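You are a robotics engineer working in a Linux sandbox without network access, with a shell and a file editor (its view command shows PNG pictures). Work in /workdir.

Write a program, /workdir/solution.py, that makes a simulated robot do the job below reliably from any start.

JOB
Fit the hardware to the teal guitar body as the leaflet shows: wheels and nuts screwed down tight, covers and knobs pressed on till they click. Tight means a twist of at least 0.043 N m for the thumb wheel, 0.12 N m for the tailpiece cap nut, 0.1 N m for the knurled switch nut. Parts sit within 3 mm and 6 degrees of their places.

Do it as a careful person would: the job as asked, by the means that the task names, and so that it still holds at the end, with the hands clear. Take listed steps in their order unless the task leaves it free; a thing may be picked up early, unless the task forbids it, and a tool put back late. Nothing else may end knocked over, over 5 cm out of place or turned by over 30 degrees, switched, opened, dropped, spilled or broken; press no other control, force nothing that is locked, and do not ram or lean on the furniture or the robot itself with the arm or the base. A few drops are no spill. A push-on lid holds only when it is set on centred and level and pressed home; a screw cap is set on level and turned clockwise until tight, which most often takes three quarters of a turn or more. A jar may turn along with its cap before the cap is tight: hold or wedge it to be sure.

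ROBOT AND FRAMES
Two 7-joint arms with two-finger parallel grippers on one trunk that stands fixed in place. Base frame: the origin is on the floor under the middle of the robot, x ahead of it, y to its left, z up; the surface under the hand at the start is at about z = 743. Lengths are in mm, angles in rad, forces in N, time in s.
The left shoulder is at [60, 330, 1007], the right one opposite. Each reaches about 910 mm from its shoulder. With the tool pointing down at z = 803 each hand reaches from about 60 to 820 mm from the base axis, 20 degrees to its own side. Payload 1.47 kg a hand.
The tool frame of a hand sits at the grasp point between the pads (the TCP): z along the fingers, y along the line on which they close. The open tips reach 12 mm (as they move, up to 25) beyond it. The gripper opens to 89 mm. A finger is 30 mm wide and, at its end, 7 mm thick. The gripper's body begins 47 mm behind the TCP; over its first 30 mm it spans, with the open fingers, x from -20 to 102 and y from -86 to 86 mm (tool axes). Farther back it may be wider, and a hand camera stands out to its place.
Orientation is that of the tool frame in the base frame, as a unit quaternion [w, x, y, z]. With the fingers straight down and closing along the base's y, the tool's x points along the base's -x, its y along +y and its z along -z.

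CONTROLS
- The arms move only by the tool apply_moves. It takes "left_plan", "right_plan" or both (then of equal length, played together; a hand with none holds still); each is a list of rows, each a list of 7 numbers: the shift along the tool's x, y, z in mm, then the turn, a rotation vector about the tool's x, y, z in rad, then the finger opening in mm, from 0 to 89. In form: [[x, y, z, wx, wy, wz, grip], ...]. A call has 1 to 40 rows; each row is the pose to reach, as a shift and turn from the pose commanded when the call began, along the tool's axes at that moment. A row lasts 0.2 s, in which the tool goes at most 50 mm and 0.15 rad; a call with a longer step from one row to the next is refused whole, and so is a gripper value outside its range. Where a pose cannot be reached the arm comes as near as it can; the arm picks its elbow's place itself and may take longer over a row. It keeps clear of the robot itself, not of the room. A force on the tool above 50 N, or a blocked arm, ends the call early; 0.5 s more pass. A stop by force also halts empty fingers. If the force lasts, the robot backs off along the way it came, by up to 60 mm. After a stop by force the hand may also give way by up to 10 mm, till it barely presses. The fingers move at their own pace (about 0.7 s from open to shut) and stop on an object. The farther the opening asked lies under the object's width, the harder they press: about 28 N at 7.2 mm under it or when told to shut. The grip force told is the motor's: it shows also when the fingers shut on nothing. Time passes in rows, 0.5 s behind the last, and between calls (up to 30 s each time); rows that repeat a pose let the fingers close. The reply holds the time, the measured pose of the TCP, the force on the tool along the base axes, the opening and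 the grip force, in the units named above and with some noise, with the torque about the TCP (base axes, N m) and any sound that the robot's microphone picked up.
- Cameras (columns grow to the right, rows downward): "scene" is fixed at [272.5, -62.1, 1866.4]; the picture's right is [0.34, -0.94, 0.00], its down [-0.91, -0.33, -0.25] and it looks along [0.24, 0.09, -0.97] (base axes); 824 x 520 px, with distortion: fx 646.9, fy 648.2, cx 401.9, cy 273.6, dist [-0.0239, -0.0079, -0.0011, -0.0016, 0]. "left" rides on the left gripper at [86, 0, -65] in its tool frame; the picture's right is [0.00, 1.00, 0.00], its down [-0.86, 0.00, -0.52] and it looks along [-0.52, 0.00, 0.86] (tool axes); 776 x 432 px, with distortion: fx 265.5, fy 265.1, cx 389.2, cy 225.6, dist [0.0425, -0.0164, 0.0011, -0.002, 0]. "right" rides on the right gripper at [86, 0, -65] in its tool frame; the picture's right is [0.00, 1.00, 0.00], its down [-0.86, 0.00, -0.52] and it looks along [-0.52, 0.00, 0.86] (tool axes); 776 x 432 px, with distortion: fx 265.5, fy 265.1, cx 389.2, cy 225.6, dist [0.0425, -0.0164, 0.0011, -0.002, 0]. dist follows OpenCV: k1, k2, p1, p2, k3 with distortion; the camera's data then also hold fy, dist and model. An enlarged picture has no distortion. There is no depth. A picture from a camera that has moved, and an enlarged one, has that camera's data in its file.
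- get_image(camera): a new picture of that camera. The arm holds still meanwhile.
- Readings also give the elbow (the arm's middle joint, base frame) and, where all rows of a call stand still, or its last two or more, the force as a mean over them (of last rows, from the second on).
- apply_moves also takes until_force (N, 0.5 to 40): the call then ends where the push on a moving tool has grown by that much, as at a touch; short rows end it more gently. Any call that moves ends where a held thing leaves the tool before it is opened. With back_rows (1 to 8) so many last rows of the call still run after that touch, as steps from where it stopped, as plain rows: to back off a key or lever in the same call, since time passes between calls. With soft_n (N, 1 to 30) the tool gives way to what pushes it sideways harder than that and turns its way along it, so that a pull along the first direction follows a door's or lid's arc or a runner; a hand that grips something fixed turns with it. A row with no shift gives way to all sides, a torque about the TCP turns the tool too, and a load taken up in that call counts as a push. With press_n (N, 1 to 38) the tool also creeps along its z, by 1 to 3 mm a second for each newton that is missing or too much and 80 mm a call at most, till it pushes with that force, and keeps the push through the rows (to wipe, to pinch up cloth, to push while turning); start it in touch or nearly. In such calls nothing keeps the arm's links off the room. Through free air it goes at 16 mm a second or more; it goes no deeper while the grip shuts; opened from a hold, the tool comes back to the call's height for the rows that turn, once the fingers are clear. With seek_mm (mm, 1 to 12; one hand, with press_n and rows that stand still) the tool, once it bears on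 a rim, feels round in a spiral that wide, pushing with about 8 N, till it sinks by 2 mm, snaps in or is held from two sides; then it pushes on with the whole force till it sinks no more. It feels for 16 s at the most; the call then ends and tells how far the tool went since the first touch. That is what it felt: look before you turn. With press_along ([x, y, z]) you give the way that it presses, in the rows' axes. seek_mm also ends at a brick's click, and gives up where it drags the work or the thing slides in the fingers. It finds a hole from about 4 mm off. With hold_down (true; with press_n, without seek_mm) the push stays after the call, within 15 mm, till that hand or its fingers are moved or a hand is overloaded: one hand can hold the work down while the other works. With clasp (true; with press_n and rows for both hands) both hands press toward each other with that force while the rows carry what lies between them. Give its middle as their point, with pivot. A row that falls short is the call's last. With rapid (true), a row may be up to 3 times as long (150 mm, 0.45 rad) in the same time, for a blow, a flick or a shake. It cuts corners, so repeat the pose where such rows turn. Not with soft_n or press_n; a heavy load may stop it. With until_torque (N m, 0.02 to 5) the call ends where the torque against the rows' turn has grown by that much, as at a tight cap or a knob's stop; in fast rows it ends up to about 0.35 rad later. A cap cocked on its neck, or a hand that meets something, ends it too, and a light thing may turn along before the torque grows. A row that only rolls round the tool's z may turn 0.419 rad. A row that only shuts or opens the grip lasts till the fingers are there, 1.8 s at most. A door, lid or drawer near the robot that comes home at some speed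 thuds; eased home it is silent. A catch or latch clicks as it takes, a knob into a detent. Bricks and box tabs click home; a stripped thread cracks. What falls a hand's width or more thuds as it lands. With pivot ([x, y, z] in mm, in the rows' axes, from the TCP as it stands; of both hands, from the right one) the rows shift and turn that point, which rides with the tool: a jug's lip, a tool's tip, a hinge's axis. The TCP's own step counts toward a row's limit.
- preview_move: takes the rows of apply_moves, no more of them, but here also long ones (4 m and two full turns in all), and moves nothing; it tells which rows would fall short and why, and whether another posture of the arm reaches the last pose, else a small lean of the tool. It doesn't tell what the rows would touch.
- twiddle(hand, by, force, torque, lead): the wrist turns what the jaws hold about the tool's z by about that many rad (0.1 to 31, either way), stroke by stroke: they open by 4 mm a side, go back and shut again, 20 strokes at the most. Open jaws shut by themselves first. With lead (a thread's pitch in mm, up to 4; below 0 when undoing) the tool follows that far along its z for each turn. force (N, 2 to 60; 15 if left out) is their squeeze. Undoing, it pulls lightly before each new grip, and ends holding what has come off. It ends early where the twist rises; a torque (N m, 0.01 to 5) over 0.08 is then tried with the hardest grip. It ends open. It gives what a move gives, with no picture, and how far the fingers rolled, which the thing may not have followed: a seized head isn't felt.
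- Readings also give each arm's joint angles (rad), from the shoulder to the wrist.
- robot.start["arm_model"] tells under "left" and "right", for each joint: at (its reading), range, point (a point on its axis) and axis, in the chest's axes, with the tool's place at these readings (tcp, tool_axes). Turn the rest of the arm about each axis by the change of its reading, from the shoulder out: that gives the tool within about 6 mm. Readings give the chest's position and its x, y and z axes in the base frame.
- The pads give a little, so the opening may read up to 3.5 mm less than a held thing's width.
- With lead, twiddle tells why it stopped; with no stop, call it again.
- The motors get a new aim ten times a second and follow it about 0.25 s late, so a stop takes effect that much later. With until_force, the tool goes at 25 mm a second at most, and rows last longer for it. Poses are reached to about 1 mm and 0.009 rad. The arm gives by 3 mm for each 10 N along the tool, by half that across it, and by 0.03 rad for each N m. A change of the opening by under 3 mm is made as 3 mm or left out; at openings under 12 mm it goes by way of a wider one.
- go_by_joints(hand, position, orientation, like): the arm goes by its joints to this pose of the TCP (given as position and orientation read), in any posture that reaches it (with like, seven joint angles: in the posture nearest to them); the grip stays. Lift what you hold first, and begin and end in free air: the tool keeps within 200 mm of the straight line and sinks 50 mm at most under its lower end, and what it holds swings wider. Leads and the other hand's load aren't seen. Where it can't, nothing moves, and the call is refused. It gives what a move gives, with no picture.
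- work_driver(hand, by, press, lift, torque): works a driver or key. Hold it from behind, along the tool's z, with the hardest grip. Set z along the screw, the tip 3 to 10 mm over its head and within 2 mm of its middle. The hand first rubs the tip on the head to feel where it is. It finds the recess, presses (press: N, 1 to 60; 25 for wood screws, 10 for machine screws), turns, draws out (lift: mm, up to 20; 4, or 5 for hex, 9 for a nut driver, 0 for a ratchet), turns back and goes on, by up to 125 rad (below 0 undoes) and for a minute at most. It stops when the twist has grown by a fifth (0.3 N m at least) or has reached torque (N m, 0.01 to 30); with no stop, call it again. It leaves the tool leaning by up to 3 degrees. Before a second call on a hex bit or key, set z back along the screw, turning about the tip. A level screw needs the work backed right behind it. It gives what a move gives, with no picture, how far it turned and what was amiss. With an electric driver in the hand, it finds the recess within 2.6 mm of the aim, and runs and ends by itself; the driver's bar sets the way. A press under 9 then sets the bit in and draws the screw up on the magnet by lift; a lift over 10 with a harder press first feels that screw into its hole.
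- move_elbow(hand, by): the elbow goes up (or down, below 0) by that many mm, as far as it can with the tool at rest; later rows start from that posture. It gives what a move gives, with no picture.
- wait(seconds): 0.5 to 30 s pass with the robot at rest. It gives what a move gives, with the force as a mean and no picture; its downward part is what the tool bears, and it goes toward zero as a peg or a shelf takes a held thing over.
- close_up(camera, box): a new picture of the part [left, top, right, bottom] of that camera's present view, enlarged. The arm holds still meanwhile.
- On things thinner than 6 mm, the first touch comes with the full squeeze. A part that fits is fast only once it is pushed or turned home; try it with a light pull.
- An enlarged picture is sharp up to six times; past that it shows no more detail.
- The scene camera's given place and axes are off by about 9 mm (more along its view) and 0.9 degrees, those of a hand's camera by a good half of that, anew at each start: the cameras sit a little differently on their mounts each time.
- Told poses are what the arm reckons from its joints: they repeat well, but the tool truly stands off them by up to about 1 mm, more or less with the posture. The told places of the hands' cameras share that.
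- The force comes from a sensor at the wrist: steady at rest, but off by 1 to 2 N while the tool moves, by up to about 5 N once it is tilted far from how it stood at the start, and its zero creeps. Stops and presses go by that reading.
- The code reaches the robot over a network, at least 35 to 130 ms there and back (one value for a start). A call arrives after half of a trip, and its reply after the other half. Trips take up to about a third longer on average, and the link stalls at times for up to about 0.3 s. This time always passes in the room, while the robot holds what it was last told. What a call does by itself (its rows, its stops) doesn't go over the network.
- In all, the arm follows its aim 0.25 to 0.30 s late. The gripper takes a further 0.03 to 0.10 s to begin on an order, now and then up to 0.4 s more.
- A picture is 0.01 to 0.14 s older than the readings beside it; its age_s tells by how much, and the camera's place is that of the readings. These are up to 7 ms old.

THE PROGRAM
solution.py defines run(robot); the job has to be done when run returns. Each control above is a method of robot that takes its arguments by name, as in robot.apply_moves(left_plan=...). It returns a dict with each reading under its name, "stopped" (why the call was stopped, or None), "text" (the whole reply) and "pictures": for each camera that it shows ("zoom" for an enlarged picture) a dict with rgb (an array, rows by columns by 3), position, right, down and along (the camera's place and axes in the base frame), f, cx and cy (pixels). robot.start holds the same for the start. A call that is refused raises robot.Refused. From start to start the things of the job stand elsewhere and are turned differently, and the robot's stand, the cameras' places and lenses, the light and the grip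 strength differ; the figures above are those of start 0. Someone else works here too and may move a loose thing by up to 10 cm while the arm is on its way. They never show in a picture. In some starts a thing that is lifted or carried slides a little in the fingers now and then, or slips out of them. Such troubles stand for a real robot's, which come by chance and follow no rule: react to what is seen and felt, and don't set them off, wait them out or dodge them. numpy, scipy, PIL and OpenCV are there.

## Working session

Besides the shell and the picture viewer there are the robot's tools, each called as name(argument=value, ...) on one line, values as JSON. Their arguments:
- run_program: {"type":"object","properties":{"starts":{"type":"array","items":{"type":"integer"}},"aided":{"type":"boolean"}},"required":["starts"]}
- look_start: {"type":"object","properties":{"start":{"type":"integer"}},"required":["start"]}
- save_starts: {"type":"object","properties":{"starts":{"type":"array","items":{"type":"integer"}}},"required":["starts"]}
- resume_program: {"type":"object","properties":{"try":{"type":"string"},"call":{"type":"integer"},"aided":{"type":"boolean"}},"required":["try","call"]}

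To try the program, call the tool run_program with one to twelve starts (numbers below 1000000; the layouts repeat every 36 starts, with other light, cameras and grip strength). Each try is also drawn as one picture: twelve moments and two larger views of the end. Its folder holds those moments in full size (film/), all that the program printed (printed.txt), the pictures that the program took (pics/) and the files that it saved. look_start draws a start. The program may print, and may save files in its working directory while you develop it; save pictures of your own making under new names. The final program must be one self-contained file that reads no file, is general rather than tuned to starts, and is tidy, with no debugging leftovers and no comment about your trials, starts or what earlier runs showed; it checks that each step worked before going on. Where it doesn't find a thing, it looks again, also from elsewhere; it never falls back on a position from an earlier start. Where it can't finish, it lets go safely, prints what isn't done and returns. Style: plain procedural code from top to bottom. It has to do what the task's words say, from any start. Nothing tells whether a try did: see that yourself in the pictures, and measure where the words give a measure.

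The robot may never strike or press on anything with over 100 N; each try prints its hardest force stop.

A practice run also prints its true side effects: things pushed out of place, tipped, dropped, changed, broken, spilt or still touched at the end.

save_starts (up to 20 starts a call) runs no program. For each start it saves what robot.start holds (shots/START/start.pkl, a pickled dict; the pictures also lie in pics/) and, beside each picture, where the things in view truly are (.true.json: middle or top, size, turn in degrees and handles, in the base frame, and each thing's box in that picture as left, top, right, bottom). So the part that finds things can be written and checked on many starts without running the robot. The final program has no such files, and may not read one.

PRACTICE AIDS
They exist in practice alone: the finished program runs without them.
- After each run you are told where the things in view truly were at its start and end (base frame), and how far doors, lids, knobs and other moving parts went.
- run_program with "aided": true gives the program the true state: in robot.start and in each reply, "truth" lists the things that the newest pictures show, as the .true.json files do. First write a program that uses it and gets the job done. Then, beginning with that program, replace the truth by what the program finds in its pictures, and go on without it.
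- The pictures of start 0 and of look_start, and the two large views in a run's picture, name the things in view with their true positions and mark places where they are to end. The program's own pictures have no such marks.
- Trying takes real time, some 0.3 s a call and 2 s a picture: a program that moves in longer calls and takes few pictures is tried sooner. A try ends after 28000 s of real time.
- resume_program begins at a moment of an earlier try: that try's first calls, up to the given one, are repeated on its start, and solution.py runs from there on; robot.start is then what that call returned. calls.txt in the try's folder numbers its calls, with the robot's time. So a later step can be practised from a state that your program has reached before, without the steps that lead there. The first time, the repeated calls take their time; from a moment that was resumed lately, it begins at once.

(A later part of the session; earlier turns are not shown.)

```bash
cd /workdir; for s in 36 37 38 43 48 49; do echo == $s; grep -E "RESULT|DROP|PRINT|examine|approach|Error|CWD" runs/037_start$s/trace.txt | cut -c1-230 | sed -E 's/\[-?0\.0+, -?0\.0+, -?0\.0+\]//'; done
```

```text
== 36
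CWD /workdir/runs/037_start36
169 198.1 apply_m l travel<approach<take<ring_test [541.2, 284.6, 820.9] F [-0.9, 0.4, -1.0] M [-0.04, -0.15, -0.03] w 57.5 hd -2.62 j3/7 0.056 0.794 gap 93 
   > approach switch ring left cost 24 pitch 0.15 opening 47.1 [539.87, 284.02, 754.56] [0.001, 0.001, 0.0]
RESULT ring FAIL [0] [8] no hand can get at the switch ring
212 243.5 apply_m l travel<views_around<examine<survey [535.4, 101.4, 860.8] F [-0.8, 1.0, -0.8] M [-0.15, -0.1, -0.01] w 88.8 hd -1.48 j3/7 -0.002 2.103 gap 152 
214 247.9 apply_m l travel<views_around<examine<survey [535.1, 101.3, 861.2] F [-0.7, 0.6, -0.6] M [-0.09, -0.1, 0.0] w 88.8 hd 2.69 j3/7 0.276 0.08 gap 133 
216 252.4 apply_m l travel<views_around<examine<survey [535.6, 101.4, 861.2] F [-0.9, 0.5, -0.8] M [-0.07, -0.12, 0.0] w 88.8 hd 0.59 j3/7 0.579 -1.923 gap 109 
   > examine switch ring 1.00 [535. 101. 785.] => [('switch ring', 1.19, '[535.54, 101.57, 785.51] ')] TRUTH [('switch ring', [535.0, 102.0, 786.0], 0, -126.0)]
218 260.8 apply_m l travel<park<use<approach [429.9, 328.7, 1270.4] F [-0.8, 0.2, -1.0] M [-0.04, -0.11, 0.0] w 88.8 hd -3.14 j3/7 -0.03 0.007 gap 83 
219 264.7 apply_m r travel<approach<take<ring_test [534.5, 101.3, 853.9] F [-0.1, -0.4, 0.6] M [0.05, -0.03, 0.0] w 57.5 hd -2.36 j3/7 0.063 -0.023 gap 83 
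   > approach switch ring right cost 14 pitch 0 opening 47.1 [535.54, 101.57, 785.51] 
RESULT ring FAIL [0] [3.5] the fingers shut to 29.7 mm, which is not the switch ring
231 278.0 apply_m r travel<approach<take<ring_test [534.6, 102.8, 854.0] F [-0.2, -0.3, 0.5] M [0.05, -0.03, 0.0] w 56.8 hd -2.35 j3/7 0.033 -0.037 gap 83 
   > approach switch ring right cost 14 pitch 0 opening 47.1 [534.42, 102.69, 785.01] [-0.001, 0.001, -0.0]
RESULT ring FAIL [2] [8] the fingers shut to 25.3 mm, which is not the switch ring
245 293.8 apply_m r travel<approach<take<ring_test [535.2, 102.3, 819.7] F [-0.2, -0.2, 0.6] M [0.03, -0.03, -0.01] w 47.1 hd -2.35 j3/7 0.037 -0.037 gap 83 
246 295.2 apply_m r travel<approach<take<ring_test [535.1, 102.4, 853.6] F [-0.2, -0.1, 0.3] M [0.0, -0.02, -0.01] w 57.3 hd -2.35 j3/7 0.04 -0.037 gap 83 
   > approach switch ring right cost 15 pitch 0 opening 47.1 [535.01, 102.42, 784.86] [-0.0, 0.001, -0.0]
RESULT ring FAIL [2] [3.5] the fingers shut to 29.9 mm, which is not the switch ring
261 312.7 apply_m r travel<approach<take<flip [533.2, 103.8, 837.1] F [-0.2, -0.6, 0.3] M [0.07, -0.03, 0.0] w 47.6 hd -2.35 j3/7 0.044 -0.024 gap 83 
262 317.0 apply_m r travel<approach<take<flip [282.2, -64.0, 812.4] F [-0.4, -0.4, 0.4] M [0.03, 0.01, 0.05] w 42.3 hd 3.14 j3/7 -0.209 2.679 gap 83 
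   > approach thumb wheel on its head right cost 11 pitch 0.95 opening 32.6 [294.4, -65.02, 739.43] 
276 342.4 apply_m r travel<views_around<examine<lay_aside [585.0, -28.0, 863.6] F [-0.1, -0.3, 0.5] M [0.03, -0.02, -0.01] w 88.8 hd -0.52 j3/7 0.145 -2.042 gap 83 
277 close_up right look<views_around<examine<lay_aside
278 346.9 apply_m r travel<views_around<examine<lay_aside [584.7, -28.2, 862.8] F [-0.3, -0.2, 0.5] M [0.01, -0.04, -0.01] w 88.8 hd -2.62 j3/7 -0.218 -0.086 gap 83 
279 close_up right look<views_around<examine<lay_aside
280 351.4 apply_m r travel<views_around<examine<lay_aside [584.5, -28.5, 863.0] F [-0.2, -0.2, 0.5] M [0.03, -0.02, 0.0] w 88.8 hd 1.57 j3/7 -0.628 1.843 gap 83 
281 close_up right look<views_around<examine<lay_aside
   > examine thumb wheel 0.83 [585. -28. 785.] => [('thumb wheel on its side', 1.0, '[585.98, -29.71, 784.42] [0.001, 0.001, -0.554]')] TRUTH [('thumb wheel', [587.0, -31.0, 794.0], 90, -120.0)]
282 358.4 apply_m r travel<swing_elbow<use<approach [490.0, -164.8, 1019.8] F [-0.1, -0.2, 0.6] M [0.02, -0.02, -0.01] w 88.8 hd -2.78 j3/7 -0.314 0.024 gap 83 
283 359.7 go_by_j r swing_elbow<use<approach<take [490.2, -165.2, 1020.2] F [-0.5, -0.3, 0.4] M [0.03, -0.07, 0.0] w 88.8 hd -2.78 j3/7 -0.075 0.01 gap 83 
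284 363.7 apply_m r travel<approach<take<flip [570.7, -20.2, 869.1] F [-0.5, -0.4, 0.5] M [0.06, 0.02, 0.08] w 42.1 hd 2.59 j3/7 0.129 2.217 gap 83 
   > approach thumb wheel on its side right cost 39 pitch 0.95 opening 32.6 [585.98, -29.71, 784.42] [0.001, 0.001, -0.554]
298 390.1 apply_m r travel<views_around<examine<lay_aside [583.7, -29.3, 863.2] F [-0.5, -0.2, 0.3] M [0.02, -0.08, 0.0] w 88.8 hd -0.52 j3/7 1.004 -1.682 gap 83 
299 close_up right look<views_around<examine<lay_aside
300 394.6 apply_m r travel<views_around<examine<lay_aside [583.9, -29.2, 863.3] F [-0.5, -0.4, 0.5] M [0.05, -0.07, 0.0] w 88.8 hd -2.62 j3/7 0.66 0.26 gap 83 
301 close_up right look<views_around<examine<lay_aside
302 399.2 apply_m r travel<views_around<examine<lay_aside [584.6, -29.0, 863.7] F [-0.6, -0.4, 0.5] M [0.05, -0.09, 0.0] w 88.8 hd 1.57 j3/7 0.265 2.199 gap 83 
303 close_up right look<views_around<examine<lay_aside
   > examine thumb wheel 1.00 [584. -29. 785.] => [('thumb wheel on its head', 0.92, '[584.15, -29.15, 785.12] [0.008, -0.001, -0.0]')] TRUTH [('thumb wheel', [585.0, -30.0, 788.0], 180, -143.0)]
DROP thumb wheel [('thumb wheel on its head', [584.0, -29.0, 785.0]), ('thumb wheel', [695.0, 202.0, 739.0])]
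304 407.7 apply_m r travel<approach<take<take_upright [572.4, -29.3, 858.3] F [-0.7, -0.4, 0.5] M [0.03, 0.01, 0.04] w 42.3 hd -3.14 j3/7 0.077 2.339 gap 83 
   > approach thumb wheel on its head right cost 10 pitch 0.95 opening 32.6 [584.15, -29.15, 785.12] [0.008, -0.001, -0.0]
320 435.7 apply_m r travel<views_around<examine<lay_aside [584.0, -29.0, 863.3] F [-0.4, 0.0, 0.6] M [-0.02, -0.05, 0.0] w 88.8 hd -0.53 j3/7 0.974 -1.686 gap 83 
321 close_up right look<views_around<examine<lay_aside
322 440.2 apply_m r travel<views_around<examine<lay_aside [584.4, -29.0, 863.7] F [-0.7, -0.2, 0.6] M [0.02, -0.1, 0.01] w 88.8 hd -2.62 j3/7 0.599 0.237 gap 83 
323 close_up right look<views_around<examine<lay_aside
324 444.7 apply_m r travel<views_around<examine<lay_aside [584.2, -29.3, 862.7] F [-0.8, 0.2, 0.7] M [-0.04, -0.12, 0.0] w 88.8 hd 1.56 j3/7 0.215 2.183 gap 83 
325 close_up right look<views_around<examine<lay_aside
   > examine thumb wheel 0.92 [584. -29. 785.] => [('thumb wheel', 0.85, '[594.86, -34.44, 784.82] [-0.004, -0.003, 0.0]')] TRUTH [('thumb wheel', [596.0, -36.0, 788.0], 0, -50.0)]
326 450.9 apply_m r travel<approach<take<take_upright [595.0, -34.4, 856.6] F [-0.8, 0.0, 0.7] M [-0.01, -0.12, 0.0] w 42.1 hd -2.62 j3/7 0.604 0.234 gap 83 
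   > approach thumb wheel right cost 1 pitch 0 opening 32.6 [594.86, -34.44, 784.82] [-0.004, -0.003, 0.0]
RESULT thumb wheel ok 85 s calls 303 356 [('thumb wheel on its head', [584.0, -29.0, 785.0]), ('thumb wheel', [695.0, 202.0, 739.0])]
== 37
CWD /workdir/runs/037_start37
170 197.4 apply_m l travel<park<use<approach [431.6, 329.7, 1270.9] F [0.2, 0.5, 0.3] M [-0.09, 0.02, -0.01] w 88.9 hd 3.14 j3/7 0.099 -0.014 gap 32 
171 202.3 apply_m r travel<approach<take<ring_test [513.6, 255.3, 820.5] F [0.2, 0.0, -0.1] M [0.0, 0.02, 0.02] w 57.7 hd -2.36 j3/7 0.279 0.248 gap 32 
   > approach switch ring right cost 23 pitch 0.15 opening 47.1 [512.83, 255.16, 754.69] 
RESULT ring FAIL [0] [8] no hand can get at the switch ring
214 247.7 apply_m r travel<views_around<examine<survey [591.0, -6.7, 861.6] F [0.1, -0.1, -0.2] M [0.02, 0.02, 0.0] w 88.9 hd -0.49 j3/7 0.578 -1.868 gap 32 
216 252.1 apply_m r travel<views_around<examine<survey [591.1, -6.3, 861.1] F [0.1, 0.0, -0.1] M [0.02, 0.02, 0.0] w 88.9 hd -2.59 j3/7 0.194 0.079 gap 32 
218 256.6 apply_m r travel<views_around<examine<survey [591.1, -6.2, 860.7] F [0.1, 0.0, 0.0] M [-0.01, 0.0, -0.01] w 88.9 hd 1.59 j3/7 -0.182 2.023 gap 32 
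   > examine switch ring 1.00 [591.  -6. 785.] => [('switch ring', 1.13, '[590.82, -6.07, 784.93] [-0.002, -0.003, -0.0]')] TRUTH [('switch ring', [591.0, -5.0, 786.0], 0, -96.0)]
RESULT ring FAIL [0] [3.5] no hand can get at the switch ring
247 286.3 apply_m r travel<views_around<examine<survey [590.4, -5.9, 860.7] F [0.2, -0.1, -0.2] M [0.02, 0.03, 0.01] w 88.9 hd -0.5 j3/7 0.466 -1.915 gap 32 
249 290.7 apply_m r travel<views_around<examine<survey [590.7, -6.4, 861.1] F [0.3, -0.1, -0.3] M [0.02, 0.04, 0.01] w 88.9 hd -2.59 j3/7 0.094 0.033 gap 32 
251 295.1 apply_m r travel<views_around<examine<survey [591.1, -6.0, 861.4] F [0.2, 0.0, -0.1] M [0.01, 0.02, 0.0] w 88.9 hd 1.59 j3/7 -0.278 1.993 gap 32 
   > examine switch ring 1.00 [591.  -6. 785.] => [('switch ring', 1.2, '[590.69, -5.89, 784.59] [-0.0, 0.002, -0.0]')] TRUTH [('switch ring', [591.0, -5.0, 786.0], 0, -96.0)]
RESULT ring FAIL [2] [8] no hand can get at the switch ring
281 325.2 apply_m r travel<views_around<examine<survey [590.8, -6.2, 860.9] F [0.0, 0.0, -0.4] M [0.0, -0.01, 0.0] w 88.9 hd -0.49 j3/7 0.354 -1.963 gap 32 
283 329.6 apply_m r travel<views_around<examine<survey [591.3, -5.8, 861.0] F [0.1, 0.1, -0.2] M [0.0, 0.01, 0.02] w 88.9 hd -2.59 j3/7 -0.009 -0.01 gap 32 
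285 334.1 apply_m r travel<views_around<examine<survey [591.1, -5.8, 861.3] F [0.1, -0.2, -0.3] M [0.04, 0.01, 0.01] w 88.9 hd 1.59 j3/7 -0.407 1.944 gap 32 
   > examine switch ring 1.00 [591.  -6. 785.] => [('switch ring', 1.19, '[590.81, -5.9, 784.72] [0.001, 0.0, -0.0]')] TRUTH [('switch ring', [591.0, -5.0, 786.0], 0, -96.0)]
RESULT ring FAIL [2] [3.5] no hand can get at the switch ring
287 341.8 apply_m r travel<approach<take<flip [507.7, 205.2, 825.5] F [0.3, -0.1, -0.1] M [0.0, 0.0, 0.02] w 43.0 hd 3.14 j3/7 -0.67 1.885 gap 32 
   > approach switch nut on its head right cost 11 pitch 0.95 opening 33.1 [519.72, 205.68, 752.68] 
301 365.7 apply_m r travel<views_around<examine<lay_aside [489.8, 48.6, 863.0] F [0.0, -0.2, -0.2] M [0.03, 0.01, 0.01] w 88.9 hd -0.32 j3/7 0.604 -1.871 gap 32 
302 close_up right look<views_around<examine<lay_aside
303 370.1 apply_m r travel<views_around<examine<lay_aside [490.1, 49.0, 863.1] F [0.0, -0.1, -0.4] M [0.02, 0.0, 0.01] w 88.9 hd -2.42 j3/7 0.246 0.089 gap 32 
304 close_up right look<views_around<examine<lay_aside
305 374.6 apply_m r travel<views_around<examine<lay_aside [490.2, 49.1, 863.2] F [0.0, -0.2, -0.2] M [0.03, -0.01, 0.0] w 88.9 hd 1.76 j3/7 -0.093 2.066 gap 32 
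306 close_up right look<views_around<examine<lay_aside
   > examine switch nut 0.89 [490.  49. 785.] => [('switch nut on its side', 1.11, '[491.84, 49.43, 783.96] [-0.0, 0.0, -0.003]')] TRUTH [('knurled switch nut', [491.0, 51.0, 794.0], 90, -90.0)]
307 381.2 apply_m r travel<approach<take<flip [475.5, 49.3, 869.7] F [0.0, -0.1, -0.1] M [0.02, -0.02, 0.02] w 43.0 hd 3.14 j3/7 -0.286 2.276 gap 32 
   > approach switch nut on its side right cost 40 pitch 0.95 opening 33.1 [491.84, 49.43, 783.96] [0.0, 0.0, 3.139]
321 407.5 apply_m r travel<views_around<examine<lay_aside [535.8, 51.0, 862.4] F [0.1, -0.1, -0.2] M [0.02, 0.01, -0.01] w 88.9 hd -0.36 j3/7 0.812 -1.766 gap 32 
322 close_up right look<views_around<examine<lay_aside
323 411.9 apply_m r travel<views_around<examine<lay_aside [535.3, 51.2, 863.1] F [-0.1, -0.2, -0.3] M [0.03, -0.01, 0.0] w 88.9 hd -2.46 j3/7 0.447 0.175 gap 32 
324 close_up right look<views_around<examine<lay_aside
325 416.4 apply_m r travel<views_around<examine<lay_aside [535.5, 50.5, 863.1] F [-0.1, -0.1, -0.2] M [0.02, -0.02, 0.0] w 88.9 hd 1.72 j3/7 0.08 2.133 gap 32 
326 close_up right look<views_around<examine<lay_aside
   > examine switch nut 1.11 [536.  51. 785.] => [('switch nut', 1.07, '[535.46, 50.95, 784.59] [-0.001, -0.004, 0.0]')] TRUTH [('knurled switch nut', [535.0, 52.0, 788.0], 180, -23.0)]
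DROP switch nut [('switch nut', [535.0, 51.0, 785.0])]
327 422.9 apply_m r travel<approach<take<take_upright [535.0, 51.5, 856.2] F [-0.1, -0.1, -0.3] M [0.03, -0.02, 0.01] w 42.7 hd -2.36 j3/7 0.485 0.089 gap 32 
   > approach switch nut right cost 3 pitch 0 opening 33.1 [535.46, 50.95, 784.59] [-0.001, -0.004, 0.0]
PRINT the switch nut slides down its thread, so it is upside down
357 473.3 apply_m r travel<views_around<examine<lay_aside [589.9, -6.4, 863.0] F [0.1, -0.3, -0.5] M [0.04, 0.01, 0.0] w 88.5 hd -2.59 j3/7 0.354 0.14 gap 32 
358 close_up right look<views_around<examine<lay_aside
359 477.8 apply_m r travel<views_around<examine<lay_aside [590.1, -6.5, 862.8] F [0.2, -0.3, -0.3] M [0.04, 0.03, 0.01] w 88.5 hd 1.59 j3/7 -0.04 2.084 gap 32 
360 close_up right look<views_around<examine<lay_aside
   > examine switch nut 1.07 [590.  -6. 785.] => [('switch nut', 1.1, '[597.76, -6.49, 786.55] [-0.001, -0.002, 0.0]')] TRUTH [('switch ring', [590.0, -5.0, 786.0], 0, -95.0), ('knurled switch nut', [598.0, -5.0, 790.0], 180, -67.
361 486.0 apply_m r travel<approach<take<take_upright [586.4, -6.5, 859.1] F [0.0, -0.2, -0.2] M [0.02, -0.02, 0.03] w 43.0 hd -3.14 j3/7 -0.379 2.325 gap 32 
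   > approach switch nut on its head right cost 10 pitch 0.95 opening 33.1 [597.76, -6.49, 786.55] [-0.001, -0.002, 0.0]
377 512.5 apply_m r travel<views_around<examine<lay_aside [490.2, 49.3, 862.5] F [0.1, -0.2, -0.2] M [0.02, 0.02, 0.0] w 88.9 hd -0.32 j3/7 0.85 -1.758 gap 32 
378 close_up right look<views_around<examine<lay_aside
379 516.9 apply_m r travel<views_around<examine<lay_aside [490.6, 49.2, 862.7] F [0.2, -0.3, -0.3] M [0.05, 0.03, 0.0] w 88.9 hd -2.42 j3/7 0.457 0.168 gap 32 
380 close_up right look<views_around<examine<lay_aside
381 521.4 apply_m r travel<views_around<examine<lay_aside [490.4, 49.1, 863.0] F [0.3, -0.3, -0.2] M [0.04, 0.05, 0.0] w 88.9 hd 1.76 j3/7 0.122 2.143 gap 32 
382 close_up right look<views_around<examine<lay_aside
   > examine switch nut 1.10 [490.  49. 785.] => [('switch nut', 1.13, '[504.5, 48.36, 784.71] [-0.001, -0.003, 0.0]')] TRUTH [('knurled switch nut', [504.0, 50.0, 788.0], 0, -113.0)]
383 529.5 apply_m r travel<approach<take<take_upright [493.6, 45.5, 858.0] F [0.3, -0.2, -0.2] M [0.02, 0.0, 0.04] w 43.0 hd -2.88 j3/7 -0.082 2.435 gap 32 
   > approach switch nut on its head right cost 9 pitch 0.95 opening 33.1 [504.5, 48.36, 784.71] [-0.001, -0.003, 0.0]
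399 555.9 apply_m r travel<views_around<examine<lay_aside [490.5, 48.8, 862.6] F [0.2, -0.3, -0.3] M [0.05, 0.04, -0.01] w 88.9 hd -0.32 j3/7 0.894 -1.742 gap 32 
400 close_up right look<views_around<examine<lay_aside
401 560.3 apply_m r travel<views_around<examine<lay_aside [490.1, 48.6, 862.9] F [0.2, -0.3, -0.3] M [0.05, 0.04, -0.01] w 88.9 hd -2.42 j3/7 0.52 0.188 gap 32 
402 close_up right look<views_around<examine<lay_aside
403 564.8 apply_m r travel<views_around<examine<lay_aside [491.4, 48.3, 862.8] F [0.3, -0.3, -0.4] M [0.05, 0.05, 0.0] w 88.9 hd 1.76 j3/7 0.141 2.147 gap 32 
404 close_up right look<views_around<examine<lay_aside
   > examine switch nut 1.13 [491.  49. 785.] => [('switch nut on its side', 1.09, '[491.77, 47.51, 783.94] [0.006, -0.0, -3.095]')] TRUTH [('knurled switch nut', [491.0, 49.0, 794.0], 90, -87.0)]
405 575.8 apply_m r travel<approach<take<take_upright [483.0, 47.6, 871.8] F [0.4, -0.2, -0.4] M [0.02, 0.02, 0.02] w 43.0 hd 0.05 j3/7 0.714 -1.429 gap 32 
406 576.8 apply_m r travel<approach<take<take_upright [483.1, 47.6, 871.8] F [0.4, -0.1, -0.4] M [0.01, 0.02, 0.01] w 43.0 hd 0.05 j3/7 0.714 -1.429 gap 32 
< truncated lines 124-321 >
...46.5 apply_m r travel<approach<take<ring_test [483.1, 53.4, 854.6] F [-0.3, -0.1, -0.2] M [-0.01, -0.03, 0.0] w 56.5 hd -2.35 j3/7 0.199 0.019 gap 36 
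   > approach switch ring right cost 14 pitch 0 opening 47.1 [483.5, 53.63, 785.83] [-0.001, 0.001, 0.0]
RESULT ring FAIL [2] [8] the fingers shut to 24.8 mm, which is not the switch ring
222 260.7 apply_m r travel<approach<take<ring_test [483.6, 53.5, 819.8] F [0.0, 0.0, -0.3] M [0.0, 0.01, 0.0] w 46.8 hd -2.35 j3/7 0.194 0.026 gap 36 
223 262.1 apply_m r travel<approach<take<ring_test [483.4, 53.7, 854.6] F [-0.3, 0.1, -0.1] M [-0.03, -0.03, 0.0] w 56.9 hd -2.35 j3/7 0.204 0.019 gap 36 
   > approach switch ring right cost 14 pitch 0 opening 47.1 [483.55, 53.59, 785.88] [-0.0, 0.001, -0.0]
RESULT ring FAIL [2] [3.5] the fingers shut to 29.9 mm, which is not the switch ring
238 277.0 apply_m r travel<approach<take<flip [484.5, 53.0, 835.2] F [-0.3, 0.1, -0.4] M [-0.02, -0.04, 0.01] w 46.8 hd -2.36 j3/7 0.197 0.033 gap 36 
239 281.6 apply_m r travel<approach<take<flip [348.0, 175.0, 813.5] F [-0.8, -0.6, -0.9] M [0.11, -0.15, 0.02] w 42.8 hd -2.62 j3/7 -0.545 2.644 gap 36 
   > approach thumb wheel on its head right cost 10 pitch 0.95 opening 32.6 [357.42, 180.7, 740.15] 
253 306.1 apply_m r travel<views_around<examine<lay_aside [535.0, -79.3, 864.1] F [-0.1, 0.1, -0.2] M [-0.01, -0.02, 0.0] w 88.9 hd -0.56 j3/7 0.38 -1.983 gap 36 
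254 close_up right look<views_around<examine<lay_aside
255 310.6 apply_m r travel<views_around<examine<lay_aside [535.4, -79.7, 863.8] F [-0.1, 0.1, 0.1] M [-0.02, -0.01, 0.0] w 88.9 hd -2.65 j3/7 0.091 0.019 gap 36 
256 close_up right look<views_around<examine<lay_aside
257 315.0 apply_m r travel<views_around<examine<lay_aside [535.0, -79.5, 864.4] F [-0.2, 0.2, -0.1] M [-0.03, -0.02, 0.0] w 88.9 hd 1.52 j3/7 -0.192 2.042 gap 36 
258 close_up right look<views_around<examine<lay_aside
   > examine thumb wheel 0.90 [535. -80. 786.] => [('thumb wheel on its side', 1.02, '[535.6, -79.82, 784.88] [0.001, -0.004, 0.006]')] TRUTH [('thumb wheel', [536.0, -80.0, 794.0], 90, 91.0)]
259 321.8 apply_m r travel<approach<take<flip [518.9, -80.1, 869.8] F [-0.1, 0.0, -1.3] M [-0.01, -0.16, 0.0] w 42.5 hd -3.13 j3/7 -0.328 2.452 gap 36 
   > approach thumb wheel on its side right cost 39 pitch 0.95 opening 32.6 [535.6, -79.82, 784.88] [0.001, -0.004, 0.006]
273 345.8 apply_m r travel<views_around<examine<lay_aside [539.4, -4.6, 864.1] F [-0.1, 0.1, 0.0] M [-0.03, -0.01, -0.03] w 88.6 hd -0.45 j3/7 0.648 -1.852 gap 36 
274 close_up right look<views_around<examine<lay_aside
275 350.3 apply_m r travel<views_around<examine<lay_aside [539.3, -4.9, 864.3] F [-0.2, 0.0, 0.0] M [-0.01, -0.02, -0.02] w 88.6 hd -2.54 j3/7 0.278 0.093 gap 36 
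276 close_up right look<views_around<examine<lay_aside
277 354.7 apply_m r travel<views_around<examine<lay_aside [539.1, -5.0, 864.2] F [0.0, -0.2, -0.2] M [0.03, 0.01, -0.01] w 88.6 hd 1.64 j3/7 -0.077 2.066 gap 36 
278 close_up right look<views_around<examine<lay_aside
   > examine thumb wheel 1.02 [539.  -5. 786.] => [('thumb wheel on its head', 0.85, '[539.37, -4.65, 785.88] [-0.004, 0.004, 0.0]')] TRUTH [('thumb wheel', [540.0, -5.0, 788.0], 180, 113.0)]
DROP thumb wheel [('thumb wheel on its head', [539.0, -5.0, 786.0]), ('thumb wheel', [503.0, 137.0, 743.0])]
279 363.0 apply_m r travel<approach<take<take_upright [528.0, -4.6, 860.3] F [0.2, 0.0, -1.3] M [0.0, -0.12, -0.01] w 42.8 hd 3.14 j3/7 -0.311 2.337 gap 36 
   > approach thumb wheel on its head right cost 10 pitch 0.95 opening 32.6 [539.37, -4.65, 785.88] [-0.004, 0.004, 0.0]
295 388.8 apply_m r travel<views_around<examine<lay_aside [535.7, -79.6, 863.9] F [0.1, -0.2, 0.0] M [0.02, 0.04, -0.02] w 88.6 hd -0.55 j3/7 0.728 -1.861 gap 36 
296 close_up right look<views_around<examine<lay_aside
297 393.2 apply_m r travel<views_around<examine<lay_aside [535.6, -79.9, 863.7] F [0.2, 0.0, 0.0] M [-0.02, 0.03, -0.02] w 88.6 hd -2.66 j3/7 0.37 0.113 gap 36 
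298 close_up right look<views_around<examine<lay_aside
299 397.7 apply_m r travel<views_around<examine<lay_aside [535.6, -79.9, 863.6] F [0.3, 0.2, -0.1] M [-0.04, 0.06, -0.02] w 88.6 hd 1.53 j3/7 0.054 2.11 gap 36 
300 close_up right look<views_around<examine<lay_aside
   > examine thumb wheel 0.85 [535. -80. 786.] => [('thumb wheel', 0.95, '[545.77, -74.26, 785.58] [0.002, -0.002, 0.0]')] TRUTH [('thumb wheel', [546.0, -75.0, 788.0], 0, 96.0)]
301 403.8 apply_m r travel<approach<take<take_upright [545.7, -74.5, 857.6] F [0.4, -0.1, -0.2] M [0.0, 0.07, -0.03] w 42.8 hd -2.62 j3/7 0.393 0.098 gap 36 
   > approach thumb wheel right cost 1 pitch 0 opening 32.6 [545.77, -74.26, 785.58] [0.002, -0.002, 0.0]
RESULT thumb wheel ok 75 s calls 278 326 [('thumb wheel on its head', [539.0, -5.0, 786.0]), ('thumb wheel', [503.0, 137.0, 743.0])]
== 49
CWD /workdir/runs/037_start49
182 202.8 apply_m l travel<approach<take<ring_test [580.6, 337.9, 821.2] F [0.2, -0.1, 0.4] M [0.02, 0.04, 0.01] w 56.8 hd -2.62 j3/7 -0.15 0.576 gap 152 
   > approach switch ring left cost 23 pitch 0.15 opening 47.1 [580.18, 337.3, 754.59] [-0.001, 0.0, -0.0]
RESULT ring FAIL [0] [8] no hand can get at the switch ring
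219 244.5 apply_m l travel<views_around<examine<survey [640.5, 94.4, 860.5] F  M [0.0, 0.01, 0.01] w 88.8 hd -1.43 j3/7 -0.187 2.026 gap 245 
221 249.0 apply_m l travel<views_around<examine<survey [640.4, 94.6, 861.6] F [0.0, -0.2, 0.0] M [0.04, 0.02, 0.0] w 88.8 hd 2.76 j3/7 0.185 0.08 gap 208 
223 253.5 apply_m l travel<views_around<examine<survey [640.4, 94.5, 860.9] F [0.2, -0.2, 0.2] M [0.04, 0.05, 0.01] w 88.8 hd 0.66 j3/7 0.557 -1.874 gap 174 
   > examine switch ring 1.00 [640.  95. 785.] => [('switch ring', 1.19, '[640.5, 94.45, 784.95] [-0.0, 0.001, -0.0]')] TRUTH [('switch ring', [641.0, 96.0, 786.0], 0, -117.0)]
RESULT ring FAIL [0] [3.5] no hand can get at the switch ring
248 281.1 apply_m l travel<views_around<examine<survey [640.7, 94.5, 861.1] F [0.1, -0.2, -0.1] M [0.02, 0.02, 0.01] w 88.8 hd -1.42 j3/7 -0.11 2.063 gap 237 
250 285.6 apply_m l travel<views_around<examine<survey [639.7, 94.2, 860.6] F [-0.1, -0.2, -0.1] M [0.03, 0.0, 0.01] w 88.8 hd 2.75 j3/7 0.29 0.115 gap 198 
252 290.1 apply_m l travel<views_around<examine<survey [640.1, 94.3, 860.6] F [0.1, 0.0, 0.0] M [0.01, 0.04, 0.0] w 88.8 hd 0.65 j3/7 0.681 -1.824 gap 163 
   > examine switch ring 1.00 [640.  94. 785.] => [('switch ring', 1.0, '[640.49, 94.32, 784.81] [0.003, -0.004, 0.0]')] TRUTH [('switch ring', [641.0, 96.0, 786.0], 0, -117.0)]
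RESULT ring FAIL [2] [8] no hand can get at the switch ring
282 324.2 apply_m l travel<views_around<examine<survey [640.4, 94.4, 860.8] F [0.0, -0.1, -0.1] M [0.02, 0.02, -0.01] w 88.8 hd -1.43 j3/7 -0.305 1.974 gap 258 
284 328.7 apply_m l travel<views_around<examine<survey [640.0, 93.9, 861.2] F [-0.1, -0.5, 0.1] M [0.09, -0.01, 0.01] w 88.8 hd 2.75 j3/7 0.08 0.03 gap 218 
286 333.2 apply_m l travel<views_around<examine<survey [640.4, 94.7, 861.4] F [-0.1, -0.1, -0.2] M [0.02, -0.01, 0.0] w 88.8 hd 0.66 j3/7 0.463 -1.918 gap 181 
   > examine switch ring 1.00 [640.  94. 785.] => [('switch ring', 1.19, '[640.43, 94.36, 784.78] [-0.002, -0.0, -0.0]')] TRUTH [('switch ring', [641.0, 96.0, 786.0], 0, -117.0)]
RESULT ring FAIL [2] [3.5] no hand can get at the switch ring
288 339.9 apply_m l travel<park<use<approach [429.8, 330.7, 1269.9] F [-0.2, -0.2, -0.1] M [0.04, -0.02, 0.0] w 88.8 hd -3.14 j3/7 0.209 -0.03 gap 147 
289 344.9 apply_m r travel<approach<take<flip [571.5, 281.8, 826.1] F [1.8, -0.1, 0.7] M [-0.03, 0.22, 0.14] w 42.8 hd -2.61 j3/7 -0.168 1.761 gap 147 
   > approach switch nut on its head right cost 9 pitch 0.95 opening 33.1 [581.36, 287.43, 752.73] 
304 374.5 apply_m l travel<views_around<examine<lay_aside [583.8, 152.0, 862.3] F [0.0, -0.1, -0.1] M [0.02, 0.01, 0.0] w 88.8 hd -1.37 j3/7 0.368 2.225 gap 163 
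305 close_up left look<views_around<examine<lay_aside
306 379.0 apply_m l travel<views_around<examine<lay_aside [584.6, 151.9, 863.7] F [-0.1, -0.1, -0.1] M [0.03, -0.01, 0.0] w 88.8 hd 2.82 j3/7 0.752 0.278 gap 126 
307 close_up left look<views_around<examine<lay_aside
308 383.6 apply_m l travel<views_around<examine<lay_aside [584.9, 151.5, 862.8] F [0.0, -0.1, -0.1] M [0.02, 0.01, 0.0] w 88.8 hd 0.71 j3/7 1.115 -1.641 gap 82 
309 close_up left look<views_around<examine<lay_aside
   > examine switch nut 0.89 [585. 152. 785.] => [('switch nut on its side', 1.08, '[585.92, 149.38, 784.01] [-0.001, -0.002, -1.041]')] TRUTH [('knurled switch nut', [586.0, 151.0, 794.0], 90, -149.0)]
310 391.1 apply_m l travel<swing_elbow<use<approach [489.8, 164.9, 1019.7] F [0.0, -0.2, 0.1] M [0.04, 0.01, 0.0] w 88.8 hd 2.78 j3/7 0.852 -0.056 gap 174 
311 393.0 go_by_j l swing_elbow<use<approach<take [490.1, 165.1, 1019.6] F [0.2, -0.2, 0.1] M [0.03, 0.04, 0.0] w 88.8 hd 2.78 j3/7 0.028 0.0 gap 157 
312 397.0 apply_m l travel<approach<take<flip [577.6, 163.3, 869.9] F [0.5, -1.0, 0.2] M [0.11, 0.06, 0.01] w 43.6 hd 2.1 j3/7 -0.215 -2.306 gap 166 
   > approach switch nut on its side left cost 41 pitch 0.95 opening 33.1 [585.92, 149.38, 784.01] [-0.002, 0.001, 2.101]
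326 422.8 apply_m l travel<views_around<examine<lay_aside [584.9, 151.4, 862.4] F [-0.1, -0.2, -0.1] M [0.03, -0.01, 0.0] w 88.8 hd -1.37 j3/7 -1.045 1.672 gap 324 
327 close_up left look<views_around<examine<lay_aside
328 427.4 apply_m l travel<views_around<examine<lay_aside [584.6, 151.0, 862.7] F [-0.1, -0.1, 0.0] M [0.03, -0.01, 0.0] w 88.8 hd 2.82 j3/7 -0.674 -0.229 gap 263 
329 close_up left look<views_around<examine<lay_aside
330 431.9 apply_m l travel<views_around<examine<lay_aside [585.4, 151.0, 862.5] F [-0.1, -0.3, -0.1] M [0.04, -0.01, 0.0] w 88.8 hd 0.71 j3/7 -0.318 -2.206 gap 224 
331 close_up left look<views_around<examine<lay_aside
   > examine switch nut 1.08 [585. 151. 785.] => [('switch nut', 1.13, '[584.64, 151.3, 784.95] [-0.001, -0.003, 0.0]')] TRUTH [('knurled switch nut', [584.0, 152.0, 788.0], 180, -68.0)]
DROP switch nut [('switch nut', [585.0, 151.0, 785.0])]
332 438.6 apply_m l travel<park<use<approach [430.7, 330.0, 1269.8] F [-0.2, -0.2, -0.5] M [0.03, -0.02, -0.01] w 88.8 hd -3.14 j3/7 -0.394 0.056 gap 125 
333 443.0 apply_m r travel<approach<take<take_upright [578.3, 145.5, 856.3] F [-0.1, -0.3, 0.4] M [0.04, -0.03, 0.01] w 43.2 hd -2.36 j3/7 0.471 0.105 gap 125 
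   > approach switch nut right cost 19 pitch 0 opening 33.1 [584.64, 151.3, 784.95] [-0.001, -0.003, 0.0]
PRINT the switch nut slides down its thread, so it is upside down
357 485.2 apply_m l travel<views_around<examine<lay_aside [640.4, 95.0, 863.5] F [-0.3, -0.2, 0.1] M [0.03, -0.03, 0.0] w 88.8 hd -1.43 j3/7 -0.269 1.991 gap 253 
358 close_up left look<views_around<examine<lay_aside
359 489.7 apply_m l travel<views_around<examine<lay_aside [639.7, 95.6, 863.6] F [-0.1, -0.1, 0.0] M [0.01, -0.01, -0.01] w 88.8 hd 2.76 j3/7 0.11 0.045 gap 214 
360 close_up left look<views_around<examine<lay_aside
361 494.2 apply_m l travel<views_around<examine<lay_aside [639.8, 95.1, 863.6] F [-0.2, 0.1, 0.0] M [-0.01, -0.03, -0.01] w 88.8 hd 0.66 j3/7 0.487 -1.904 gap 179 
362 close_up left look<views_around<examine<lay_aside
   > examine switch nut 1.13 [640.  95. 785.] => [('switch nut', 1.01, '[648.98, 93.94, 786.57] [-0.0, 0.001, -0.0]')] TRUTH [('switch ring', [642.0, 95.0, 786.0], 0, -119.0), ('knurled switch nut', [649.0, 95.0, 790.0], 180, -113
363 502.0 apply_m l travel<park<use<approach [430.3, 330.9, 1270.0] F [-0.1, 0.0, 0.0] M [0.0, -0.01, 0.0] w 88.8 hd 3.14 j3/7 0.232 -0.035 gap 148 
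364 506.7 apply_m r travel<approach<take<take_upright [636.5, 91.5, 859.2] F [1.8, -0.7, 1.3] M [0.03, 0.31, 0.15] w 43.2 hd -2.88 j3/7 0.339 2.012 gap 148 
   > approach switch nut on its head right cost 9 pitch 0.95 opening 33.1 [648.98, 93.94, 786.57] [-0.0, 0.001, -0.0]
381 537.2 go_by_j r swing_elbow<use<views_around<examine [489.8, -165.2, 1019.8] F [0.0, -0.2, 0.2] M [0.02, -0.01, 0.01] w 26.8 hd -2.77 j3/7 0.066 -0.007 gap 148 
382 543.4 apply_m r travel<views_around<examine<lay_aside [634.7, 20.6, 862.2] F [0.0, -0.2, 0.4] M [0.03, -0.02, 0.0] w 88.8 hd -0.5 j3/7 0.028 -2.087 gap 148 
383 close_up right look<views_around<examine<lay_aside
384 547.9 apply_m r travel<views_around<examine<lay_aside [634.8, 20.0, 863.5] F [-0.1, -0.3, 0.2] M [0.05, -0.03, 0.01] w 88.8 hd -2.59 j3/7 -0.333 -0.131 gap 148 
385 close_up right look<views_around<examine<lay_aside
386 552.5 apply_m r travel<views_around<examine<lay_aside [635.2, 20.3, 863.1] F [-0.2, -0.3, 0.1] M [0.05, -0.03, 0.02] w 88.8 hd 1.59 j3/7 -0.67 1.85 gap 148 
387 close_up right look<views_around<examine<lay_aside
   > examine switch nut 1.01 [635.  21. 785.] => [('switch nut on its side', 1.07, '[633.8, 22.6, 784.5] [0.012, -0.006, 2.135]')] TRUTH [('knurled switch nut', [634.0, 22.0, 794.0], 90, 33.0)]
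388 558.8 apply_m r travel<swing_elbow<use<approach [489.5, -164.1, 1019.9] F [-0.1, -0.3, 0.2] M [0.04, -0.01, 0.02] w 88.8 hd -2.78 j3/7 -0.637 0.045 gap 148 
389 560.4 go_by_j r swing_elbow<use<approach<take [490.2, -165.2, 1019.8] F [-0.2, -0.3, 0.3] M [0.04, -0.04, 0.01] w 88.8 hd -2.78 j3/7 -0.183 0.014 gap 148 
390 564.8 apply_m r travel<approach<take<take_upright [636.6, 15.8, 870.7] F [-0.5, 1.6, -2.1] M [-0.04, 0.01, 0.05] w 43.2 hd 2.14 j3/7 -0.103 1.162 gap 148 
   > approach switch nut on its side right cost 43 pitch -0.6 opening 33.1 [633.8, 22.6, 784.5] [0.005, 0.01, -1.006]
405 599.1 apply_m l travel<views_around<examine<lay_aside [583.9, 152.5, 863.0] F [-0.3, 0.2, -0.4] M [-0.03, -0.05, 0.0] w 88.8 hd -1.37 j3/7 0.386 2.231 gap 162 
406 close_up left look<views_around<examine<lay_aside
407 603.8 apply_m l travel<views_around<examine<lay_aside [583.9, 152.8, 862.6] F [0.0, -0.1, -0.1] M [0.0, 0.01, -0.01] w 88.8 hd 2.82 j3/7 0.761 0.283 gap 125 
408 close_up left look<views_around<examine<lay_aside
409 608.3 apply_m l travel<views_around<examine<lay_aside [584.7, 153.1, 863.3] F [-0.1, -0.2, 0.1] M [0.02, 0.0, -0.01] w 88.8 hd 0.71 j3/7 1.14 -1.627 gap 79 
410 close_up left look<views_around<examine<lay_aside
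   > examine switch nut 1.07 [584. 153. 785.] => [('switch nut', 1.12, '[584.77, 151.41, 784.9] [0.002, -0.0, -0.0]')] TRUTH [('knurled switch nut', [585.0, 152.0, 788.0], 0, 113.0)]
412 617.7 go_by_j l swing_elbow<park<use<approach [490.0, 164.7, 1019.5] F [0.1, 0.0, -0.1] M [-0.01, 0.03, 0.0] w 88.8 hd 2.78 j3/7 0.051 -0.005 gap 158 
413 620.4 apply_m l travel<park<use<approach [428.7, 329.5, 1270.7] F [-0.1, -0.2, 0.0] M [0.02, -0.01, -0.01] w 88.8 hd -3.14 j3/7 -0.117 0.016 gap 135 
414 624.8 apply_m r travel<approach<take<take_upright [579.3, 145.4, 856.2] F [-0.2, -0.2, 0.5] M [0.04, -0.05, 0.01] w 43.2 hd -2.36 j3/7 -0.11 -0.079 gap 135 
   > approach switch nut right cost 19 pitch 0 opening 33.1 [584.77, 151.41, 784.9] [0.002, -0.0, -0.0]
RESULT switch nut ok 222 s calls 331 439 [('switch nut', [585.0, 151.0, 785.0])]
```

```bash
cd /workdir; for s in 36 37 38 43 48 49; do echo == $s; grep -E "^(RESULT|PRINT|Traceback)" runs/037_start$s/trace.txt | cut -c1-100; done; ./tr 037_start36 219 256 | grep -E "lower|pause|rise|feel|see_again" | cut -c1-130
```

```text
== 36
RESULT ring FAIL [0] [8] no hand can get at the switch ring
RESULT ring FAIL [0] [3.5] the fingers shut to 29.7 mm, which is not the switch ring
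RESULT ring FAIL [2] [8] the fingers shut to 25.3 mm, which is not the switch ring
RESULT ring FAIL [2] [3.5] the fingers shut to 29.9 mm, which is not the switch ring
RESULT thumb wheel ok 85 s calls 303 356 [('thumb wheel on its head', [584.0, -29.0, 785.0]), ('thum
== 37
RESULT ring FAIL [0] [8] no hand can get at the switch ring
RESULT ring FAIL [0] [3.5] no hand can get at the switch ring
RESULT ring FAIL [2] [8] no hand can get at the switch ring
RESULT ring FAIL [2] [3.5] no hand can get at the switch ring
PRINT the switch nut slides down its thread, so it is upside down
PRINT the switch nut slides down its thread, so it is upside down
RESULT switch nut FAIL time 352 s calls 326 501 [('switch nut', [535.0, 51.0, 785.0])]
== 38
RESULT ring FAIL [0] [8] the fingers shut to 24.7 mm, which is not the switch ring
RESULT ring FAIL [0] [3.5] the fingers shut to 29.6 mm, which is not the switch ring
RESULT ring FAIL [2] [8] the fingers shut to 24.4 mm, which is not the switch ring
RESULT ring ok [2] [3.5] 29.9
RESULT ring still 29.9
PRINT drop: the right hand does not get where it should
PRINT the right hand does not get where it should
PRINT the right hand does not get where it should
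PRINT the right hand does not get where it should
PRINT the right hand does not get where it should
PRINT the right hand does not get where it should
PRINT the right hand does not get where it should
PRINT the right hand does not get where it should
PRINT the right hand does not get where it should
PRINT the right hand does not get where it should
PRINT the right hand does not get where it should
PRINT the right hand does not get where it should
PRINT the right hand does not get where it should
PRINT the right hand does not get where it should
PRINT the right hand does not get where it should
PRINT the right hand does not get where it should
PRINT the right hand does not get where it should
RESULT thumb wheel FAIL the thumb wheel could not be fitted 22 s calls 247 263 None
PRINT the right hand does not get where it should
== 43
RESULT ring FAIL [0] [8] the fingers shut to 24.7 mm, which is not the switch ring
RESULT ring FAIL [0] [3.5] the fingers shut to 29.1 mm, which is not the switch ring
RESULT ring FAIL [2] [8] the fingers shut to 22.1 mm, which is not the switch ring
RESULT ring FAIL [2] [3.5] no hand can get at the switch ring
PRINT the switch nut slides down its thread, so it is upside down
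PRINT the fingers shut to 30.4 mm, which is not the switch nut on its head
RESULT switch nut ok 244 s calls 265 398 [('switch nut', [534.0, 102.0, 786.0])]
== 48
RESULT ring FAIL [0] [8] the fingers shut to 25.2 mm, which is not the switch ring
RESULT ring FAIL [0] [3.5] the fingers shut to 29.5 mm, which is not the switch ring
RESULT ring FAIL [2] [8] the fingers shut to 24.8 mm, which is not the switch ring
RESULT ring FAIL [2] [3.5] the fingers shut to 29.9 mm, which is not the switch ring
RESULT thumb wheel ok 75 s calls 278 326 [('thumb wheel on its head', [539.0, -5.0, 786.0]), ('thumb
== 49
RESULT ring FAIL [0] [8] no hand can get at the switch ring
RESULT ring FAIL [0] [3.5] no hand can get at the switch ring
RESULT ring FAIL [2] [8] no hand can get at the switch ring
RESULT ring FAIL [2] [3.5] no hand can get at the switch ring
PRINT the switch nut slides down its thread, so it is upside down
RESULT switch nut ok 222 s calls 331 439 [('switch nut', [585.0, 151.0, 785.0])]
   > see_again switch ring change 1.64 clear 1.19 [534.36,102.59,785.05] [-0.0,0.001,-0.0]
   > see_again switch ring change 0.14 clear 1.19 [534.42,102.69,785.01] [-0.001,0.001,-0.0]
224 269.0 r lower [534.3,102.5,809.7] F [-0.3,-0.4,0.5] w 47.6 
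225 270.3 r lower [534.5,102.7,808.1] F [-0.1,-0.3,1.1] w 47.6 r2 TOUCH
226 271.6 r lower [534.6,102.8,808.1] F [-0.6,-0.6,1.5] w 47.6 r2 TOUCH
227 272.7 r pause [535.5,103.0,810.8] F [0.4,-0.4,4.0] w 29.7 
228 273.7 r pause [535.5,103.0,810.8] F [0.4,-0.4,4.1] w 29.7 
229 275.0 r pause [534.6,102.2,808.0] F [-0.4,-0.6,1.3] w 46.7 
230 276.3 r rise [533.9,103.1,819.8] F [0.0,-0.3,0.2] w 46.7 
   > see_again switch ring change 0.76 clear 1.19 [535.11,102.43,785.03] [-0.0,0.001,0.0]
   > see_again switch ring change 0.21 clear 1.19 [535.01,102.42,784.86] [-0.0,0.001,-0.0]
236 282.3 r lower [534.9,102.8,809.5] F [-0.2,-0.2,0.5] w 46.7 
237 283.6 r lower [535.0,102.5,807.9] F [-0.2,-0.4,0.9] w 46.7 r2 TOUCH
238 284.8 r lower [535.0,102.5,807.9] F [-0.1,-0.8,1.3] w 46.7 r2 TOUCH
239 285.7 r rise [535.1,102.6,807.9] F [-0.9,-1.2,3.7] w 46.7 
240 286.7 r pause [535.1,102.6,807.8] F [-0.9,-1.1,3.9] w 46.7 
241 288.7 r pause [536.5,103.6,810.7] F [0.4,0.2,7.4] w 25.3 
242 289.7 r pause [536.5,103.6,810.7] F [0.6,0.2,7.5] w 25.3 
243 291.6 r pause [536.5,102.7,810.9] F [-0.3,-0.4,0.6] w 47.1 
244 292.6 r rise [535.3,102.5,814.8] F [-0.3,-0.2,0.4] w 47.1 
   > see_again switch ring change 2.74 clear 1.19 [532.82,104.05,784.96] [-0.0,0.001,-0.0]
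   > see_again switch ring change 0.25 clear 1.19 [533.01,104.02,784.82] [-0.0,0.001,-0.0]
251 299.5 r lower [532.8,103.9,809.9] F [0.0,-0.3,0.3] w 47.1 
252 300.5 r lower [533.3,104.4,807.9] F [-0.4,-0.4,2.1] w 47.1 
253 301.6 r lower [533.2,104.2,807.9] F [-0.3,-0.6,1.7] w 47.1 r2 TOUCH
254 302.5 r rise [533.2,104.3,807.9] F [-1.4,-1.4,3.7] w 47.1 
255 303.5 r pause [533.2,104.3,807.9] F [-1.6,-1.4,3.9] w 47.1 
256 305.5 r pause [534.2,105.5,810.2] F [0.3,0.0,7.3] w 29.9 
```

```bash
cd /workdir; ./tr 037_start38 222 252 | cut -c1-170; grep -E "^24[5-9] " runs/037_start38/trace.txt | cut -c1-400
```

```text
222 270.4 r pause [542.9,-4.9,812.1] F [0.1,-0.7,8.3] w 24.4 
223 271.9 r pause [542.6,-5.1,812.0] F [0.2,-0.4,0.3] w 46.3 
RESULT ring FAIL [2] [8] the fingers shut to 24.4 mm,which is not the switch ring
224 272.9 r rise [541.7,-5.8,815.6] F [0.5,-0.7,0.1] w 46.3 
225 274.1 r travel [541.3,-6.1,820.4] F [0.1,-0.8,0.2] w 46.3 
226 275.6 r travel [541.6,-5.9,855.0] F [0.7,-0.4,0.3] w 57.7 
   > approach switch ring right cost 14 pitch 0 opening 47.1 [541.5,-5.95,786.09] [-0.001,0.001,-0.0]
   > see_again switch ring change 0.58 clear 1.00 [541.08,-5.6,786.28] [-0.001,0.001,0.0]
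228 277.2 r settle_on [541.4,-5.9,818.9] F [0.3,-0.2,0.6] w 46.3 
   > see_again switch ring change 0.31 clear 1.00 [541.3,-5.52,786.07] [-0.001,0.001,-0.0]
230 278.4 r settle_on [541.4,-5.8,816.9] F [0.4,-0.5,0.1] w 46.3 
231 279.7 r lower [541.4,-5.7,810.7] F [0.5,-0.3,0.5] w 46.3 
232 280.7 r lower [541.4,-5.7,808.7] F [-0.3,-0.7,2.6] w 46.8 
233 281.9 r lower [541.3,-5.8,808.8] F [0.3,-0.5,1.1] w 46.3 r2 TOUCH
234 282.8 r rise [541.4,-5.7,808.7] F [-0.7,-1.3,3.9] w 46.8 
235 283.8 r pause [541.4,-5.7,808.7] F [-0.8,-1.4,3.8] w 46.8 
236 285.8 r pause [542.6,-4.4,811.4] F [-0.5,-1.1,8.3] w 30.4 
237 286.8 r pause [542.6,-4.4,811.4] F [-0.5,-1.1,8.3] w 30.4 
238 288.2 r rise [541.1,-5.2,827.2] F [0.4,-0.5,0.2] w 29.9 
239 289.3 r pause [541.2,-5.3,827.0] F [0.5,-0.5,0.1] w 29.9 
RESULT ring ok [2] [3.5] 29.9
240 290.9 r rise [540.7,-5.6,866.9] F [0.5,-0.4,0.3] w 29.9 
241 291.9 r pause [540.5,-5.7,866.5] F [0.5,-0.4,0.3] w 29.9 
RESULT ring still 29.9
242 294.5 r travel [542.7,-5.0,820.7] F [0.5,-0.4,0.3] w 29.9 
243 296.4 r lower [542.6,-4.9,812.1] F [0.6,-0.2,0.8] w 29.9 r6 TOUCH
244 297.6 r lower [542.9,-4.7,812.1] F [0.3,-0.3,1.4] w 29.9 r3 TOUCH
245 298.6 r pause [542.6,-5.1,811.7] F [0.7,0.0,0.2] w 40.8 
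246 300.2 r rise [542.3,-5.3,847.0] F [0.3,-0.2,0.2] w 41.1 
247 304.6 r travel [307.1,298.8,822.0] F [0.2,-1.4,-1.1] w 40.8 
PRINT drop: the right hand does not get where it should
DROP thumb wheel None
CHECKPOINT 0 thumb wheel 247
248 305.9 r travel [307.5,298.7,824.2] F [-0.5,-1.6,-1.2] w 41.1 
PRINT the right hand does not get where it should
249 307.3 r travel [307.6,298.6,824.0] F [-0.7,-1.6,-1.2] w 41.1 
PRINT the right hand does not get where it should
250 308.7 r travel [307.6,298.6,824.0] F [-0.8,-1.6,-1.1] w 41.1 
PRINT the right hand does not get where it should
251 310.0 r travel [307.6,298.7,824.0] F [-0.7,-1.5,-1.0] w 41.1 
PRINT the right hand does not get where it should
252 311.4 r travel [307.6,298.6,824.0] F [-0.7,-1.6,-1.1] w 41.1 
PRINT the right hand does not get where it should
245 298.6 apply_m r pause<set_opening<let_go<lay_aside [542.6, -5.1, 811.7] F [0.7, 0.0, 0.2] M [0.02, 0.1, 0.0] w 40.8 hd -2.62 j3/7 0.131 0.126 gap 35 
246 300.2 apply_m r rise<lay_aside<ring_test [542.3, -5.3, 847.0] F [0.3, -0.2, 0.2] M [0.05, 0.03, -0.01] w 41.1 hd -2.62 j3/7 0.138 0.12 gap 35 
247 304.6 apply_m r travel<approach<take<flip [307.1, 298.8, 822.0] F [0.2, -1.4, -1.1] M [0.19, -0.12, 0.17] w 40.8 hd -2.61 j3/7 -0.702 2.018 gap 35 
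248 305.9 apply_m r travel<swing_elbow<use<approach [307.5, 298.7, 824.2] F [-0.5, -1.6, -1.2] M [0.22, -0.19, 0.16] w 41.1 hd -2.62 j3/7 -0.698 2.009 gap 35 
249 307.3 apply_m r travel<swing_elbow<use<approach [307.6, 298.6, 824.0] F [-0.7, -1.6, -1.2] M [0.22, -0.2, 0.15] w 41.1 hd -2.62 j3/7 -0.698 2.009 gap 35 
```

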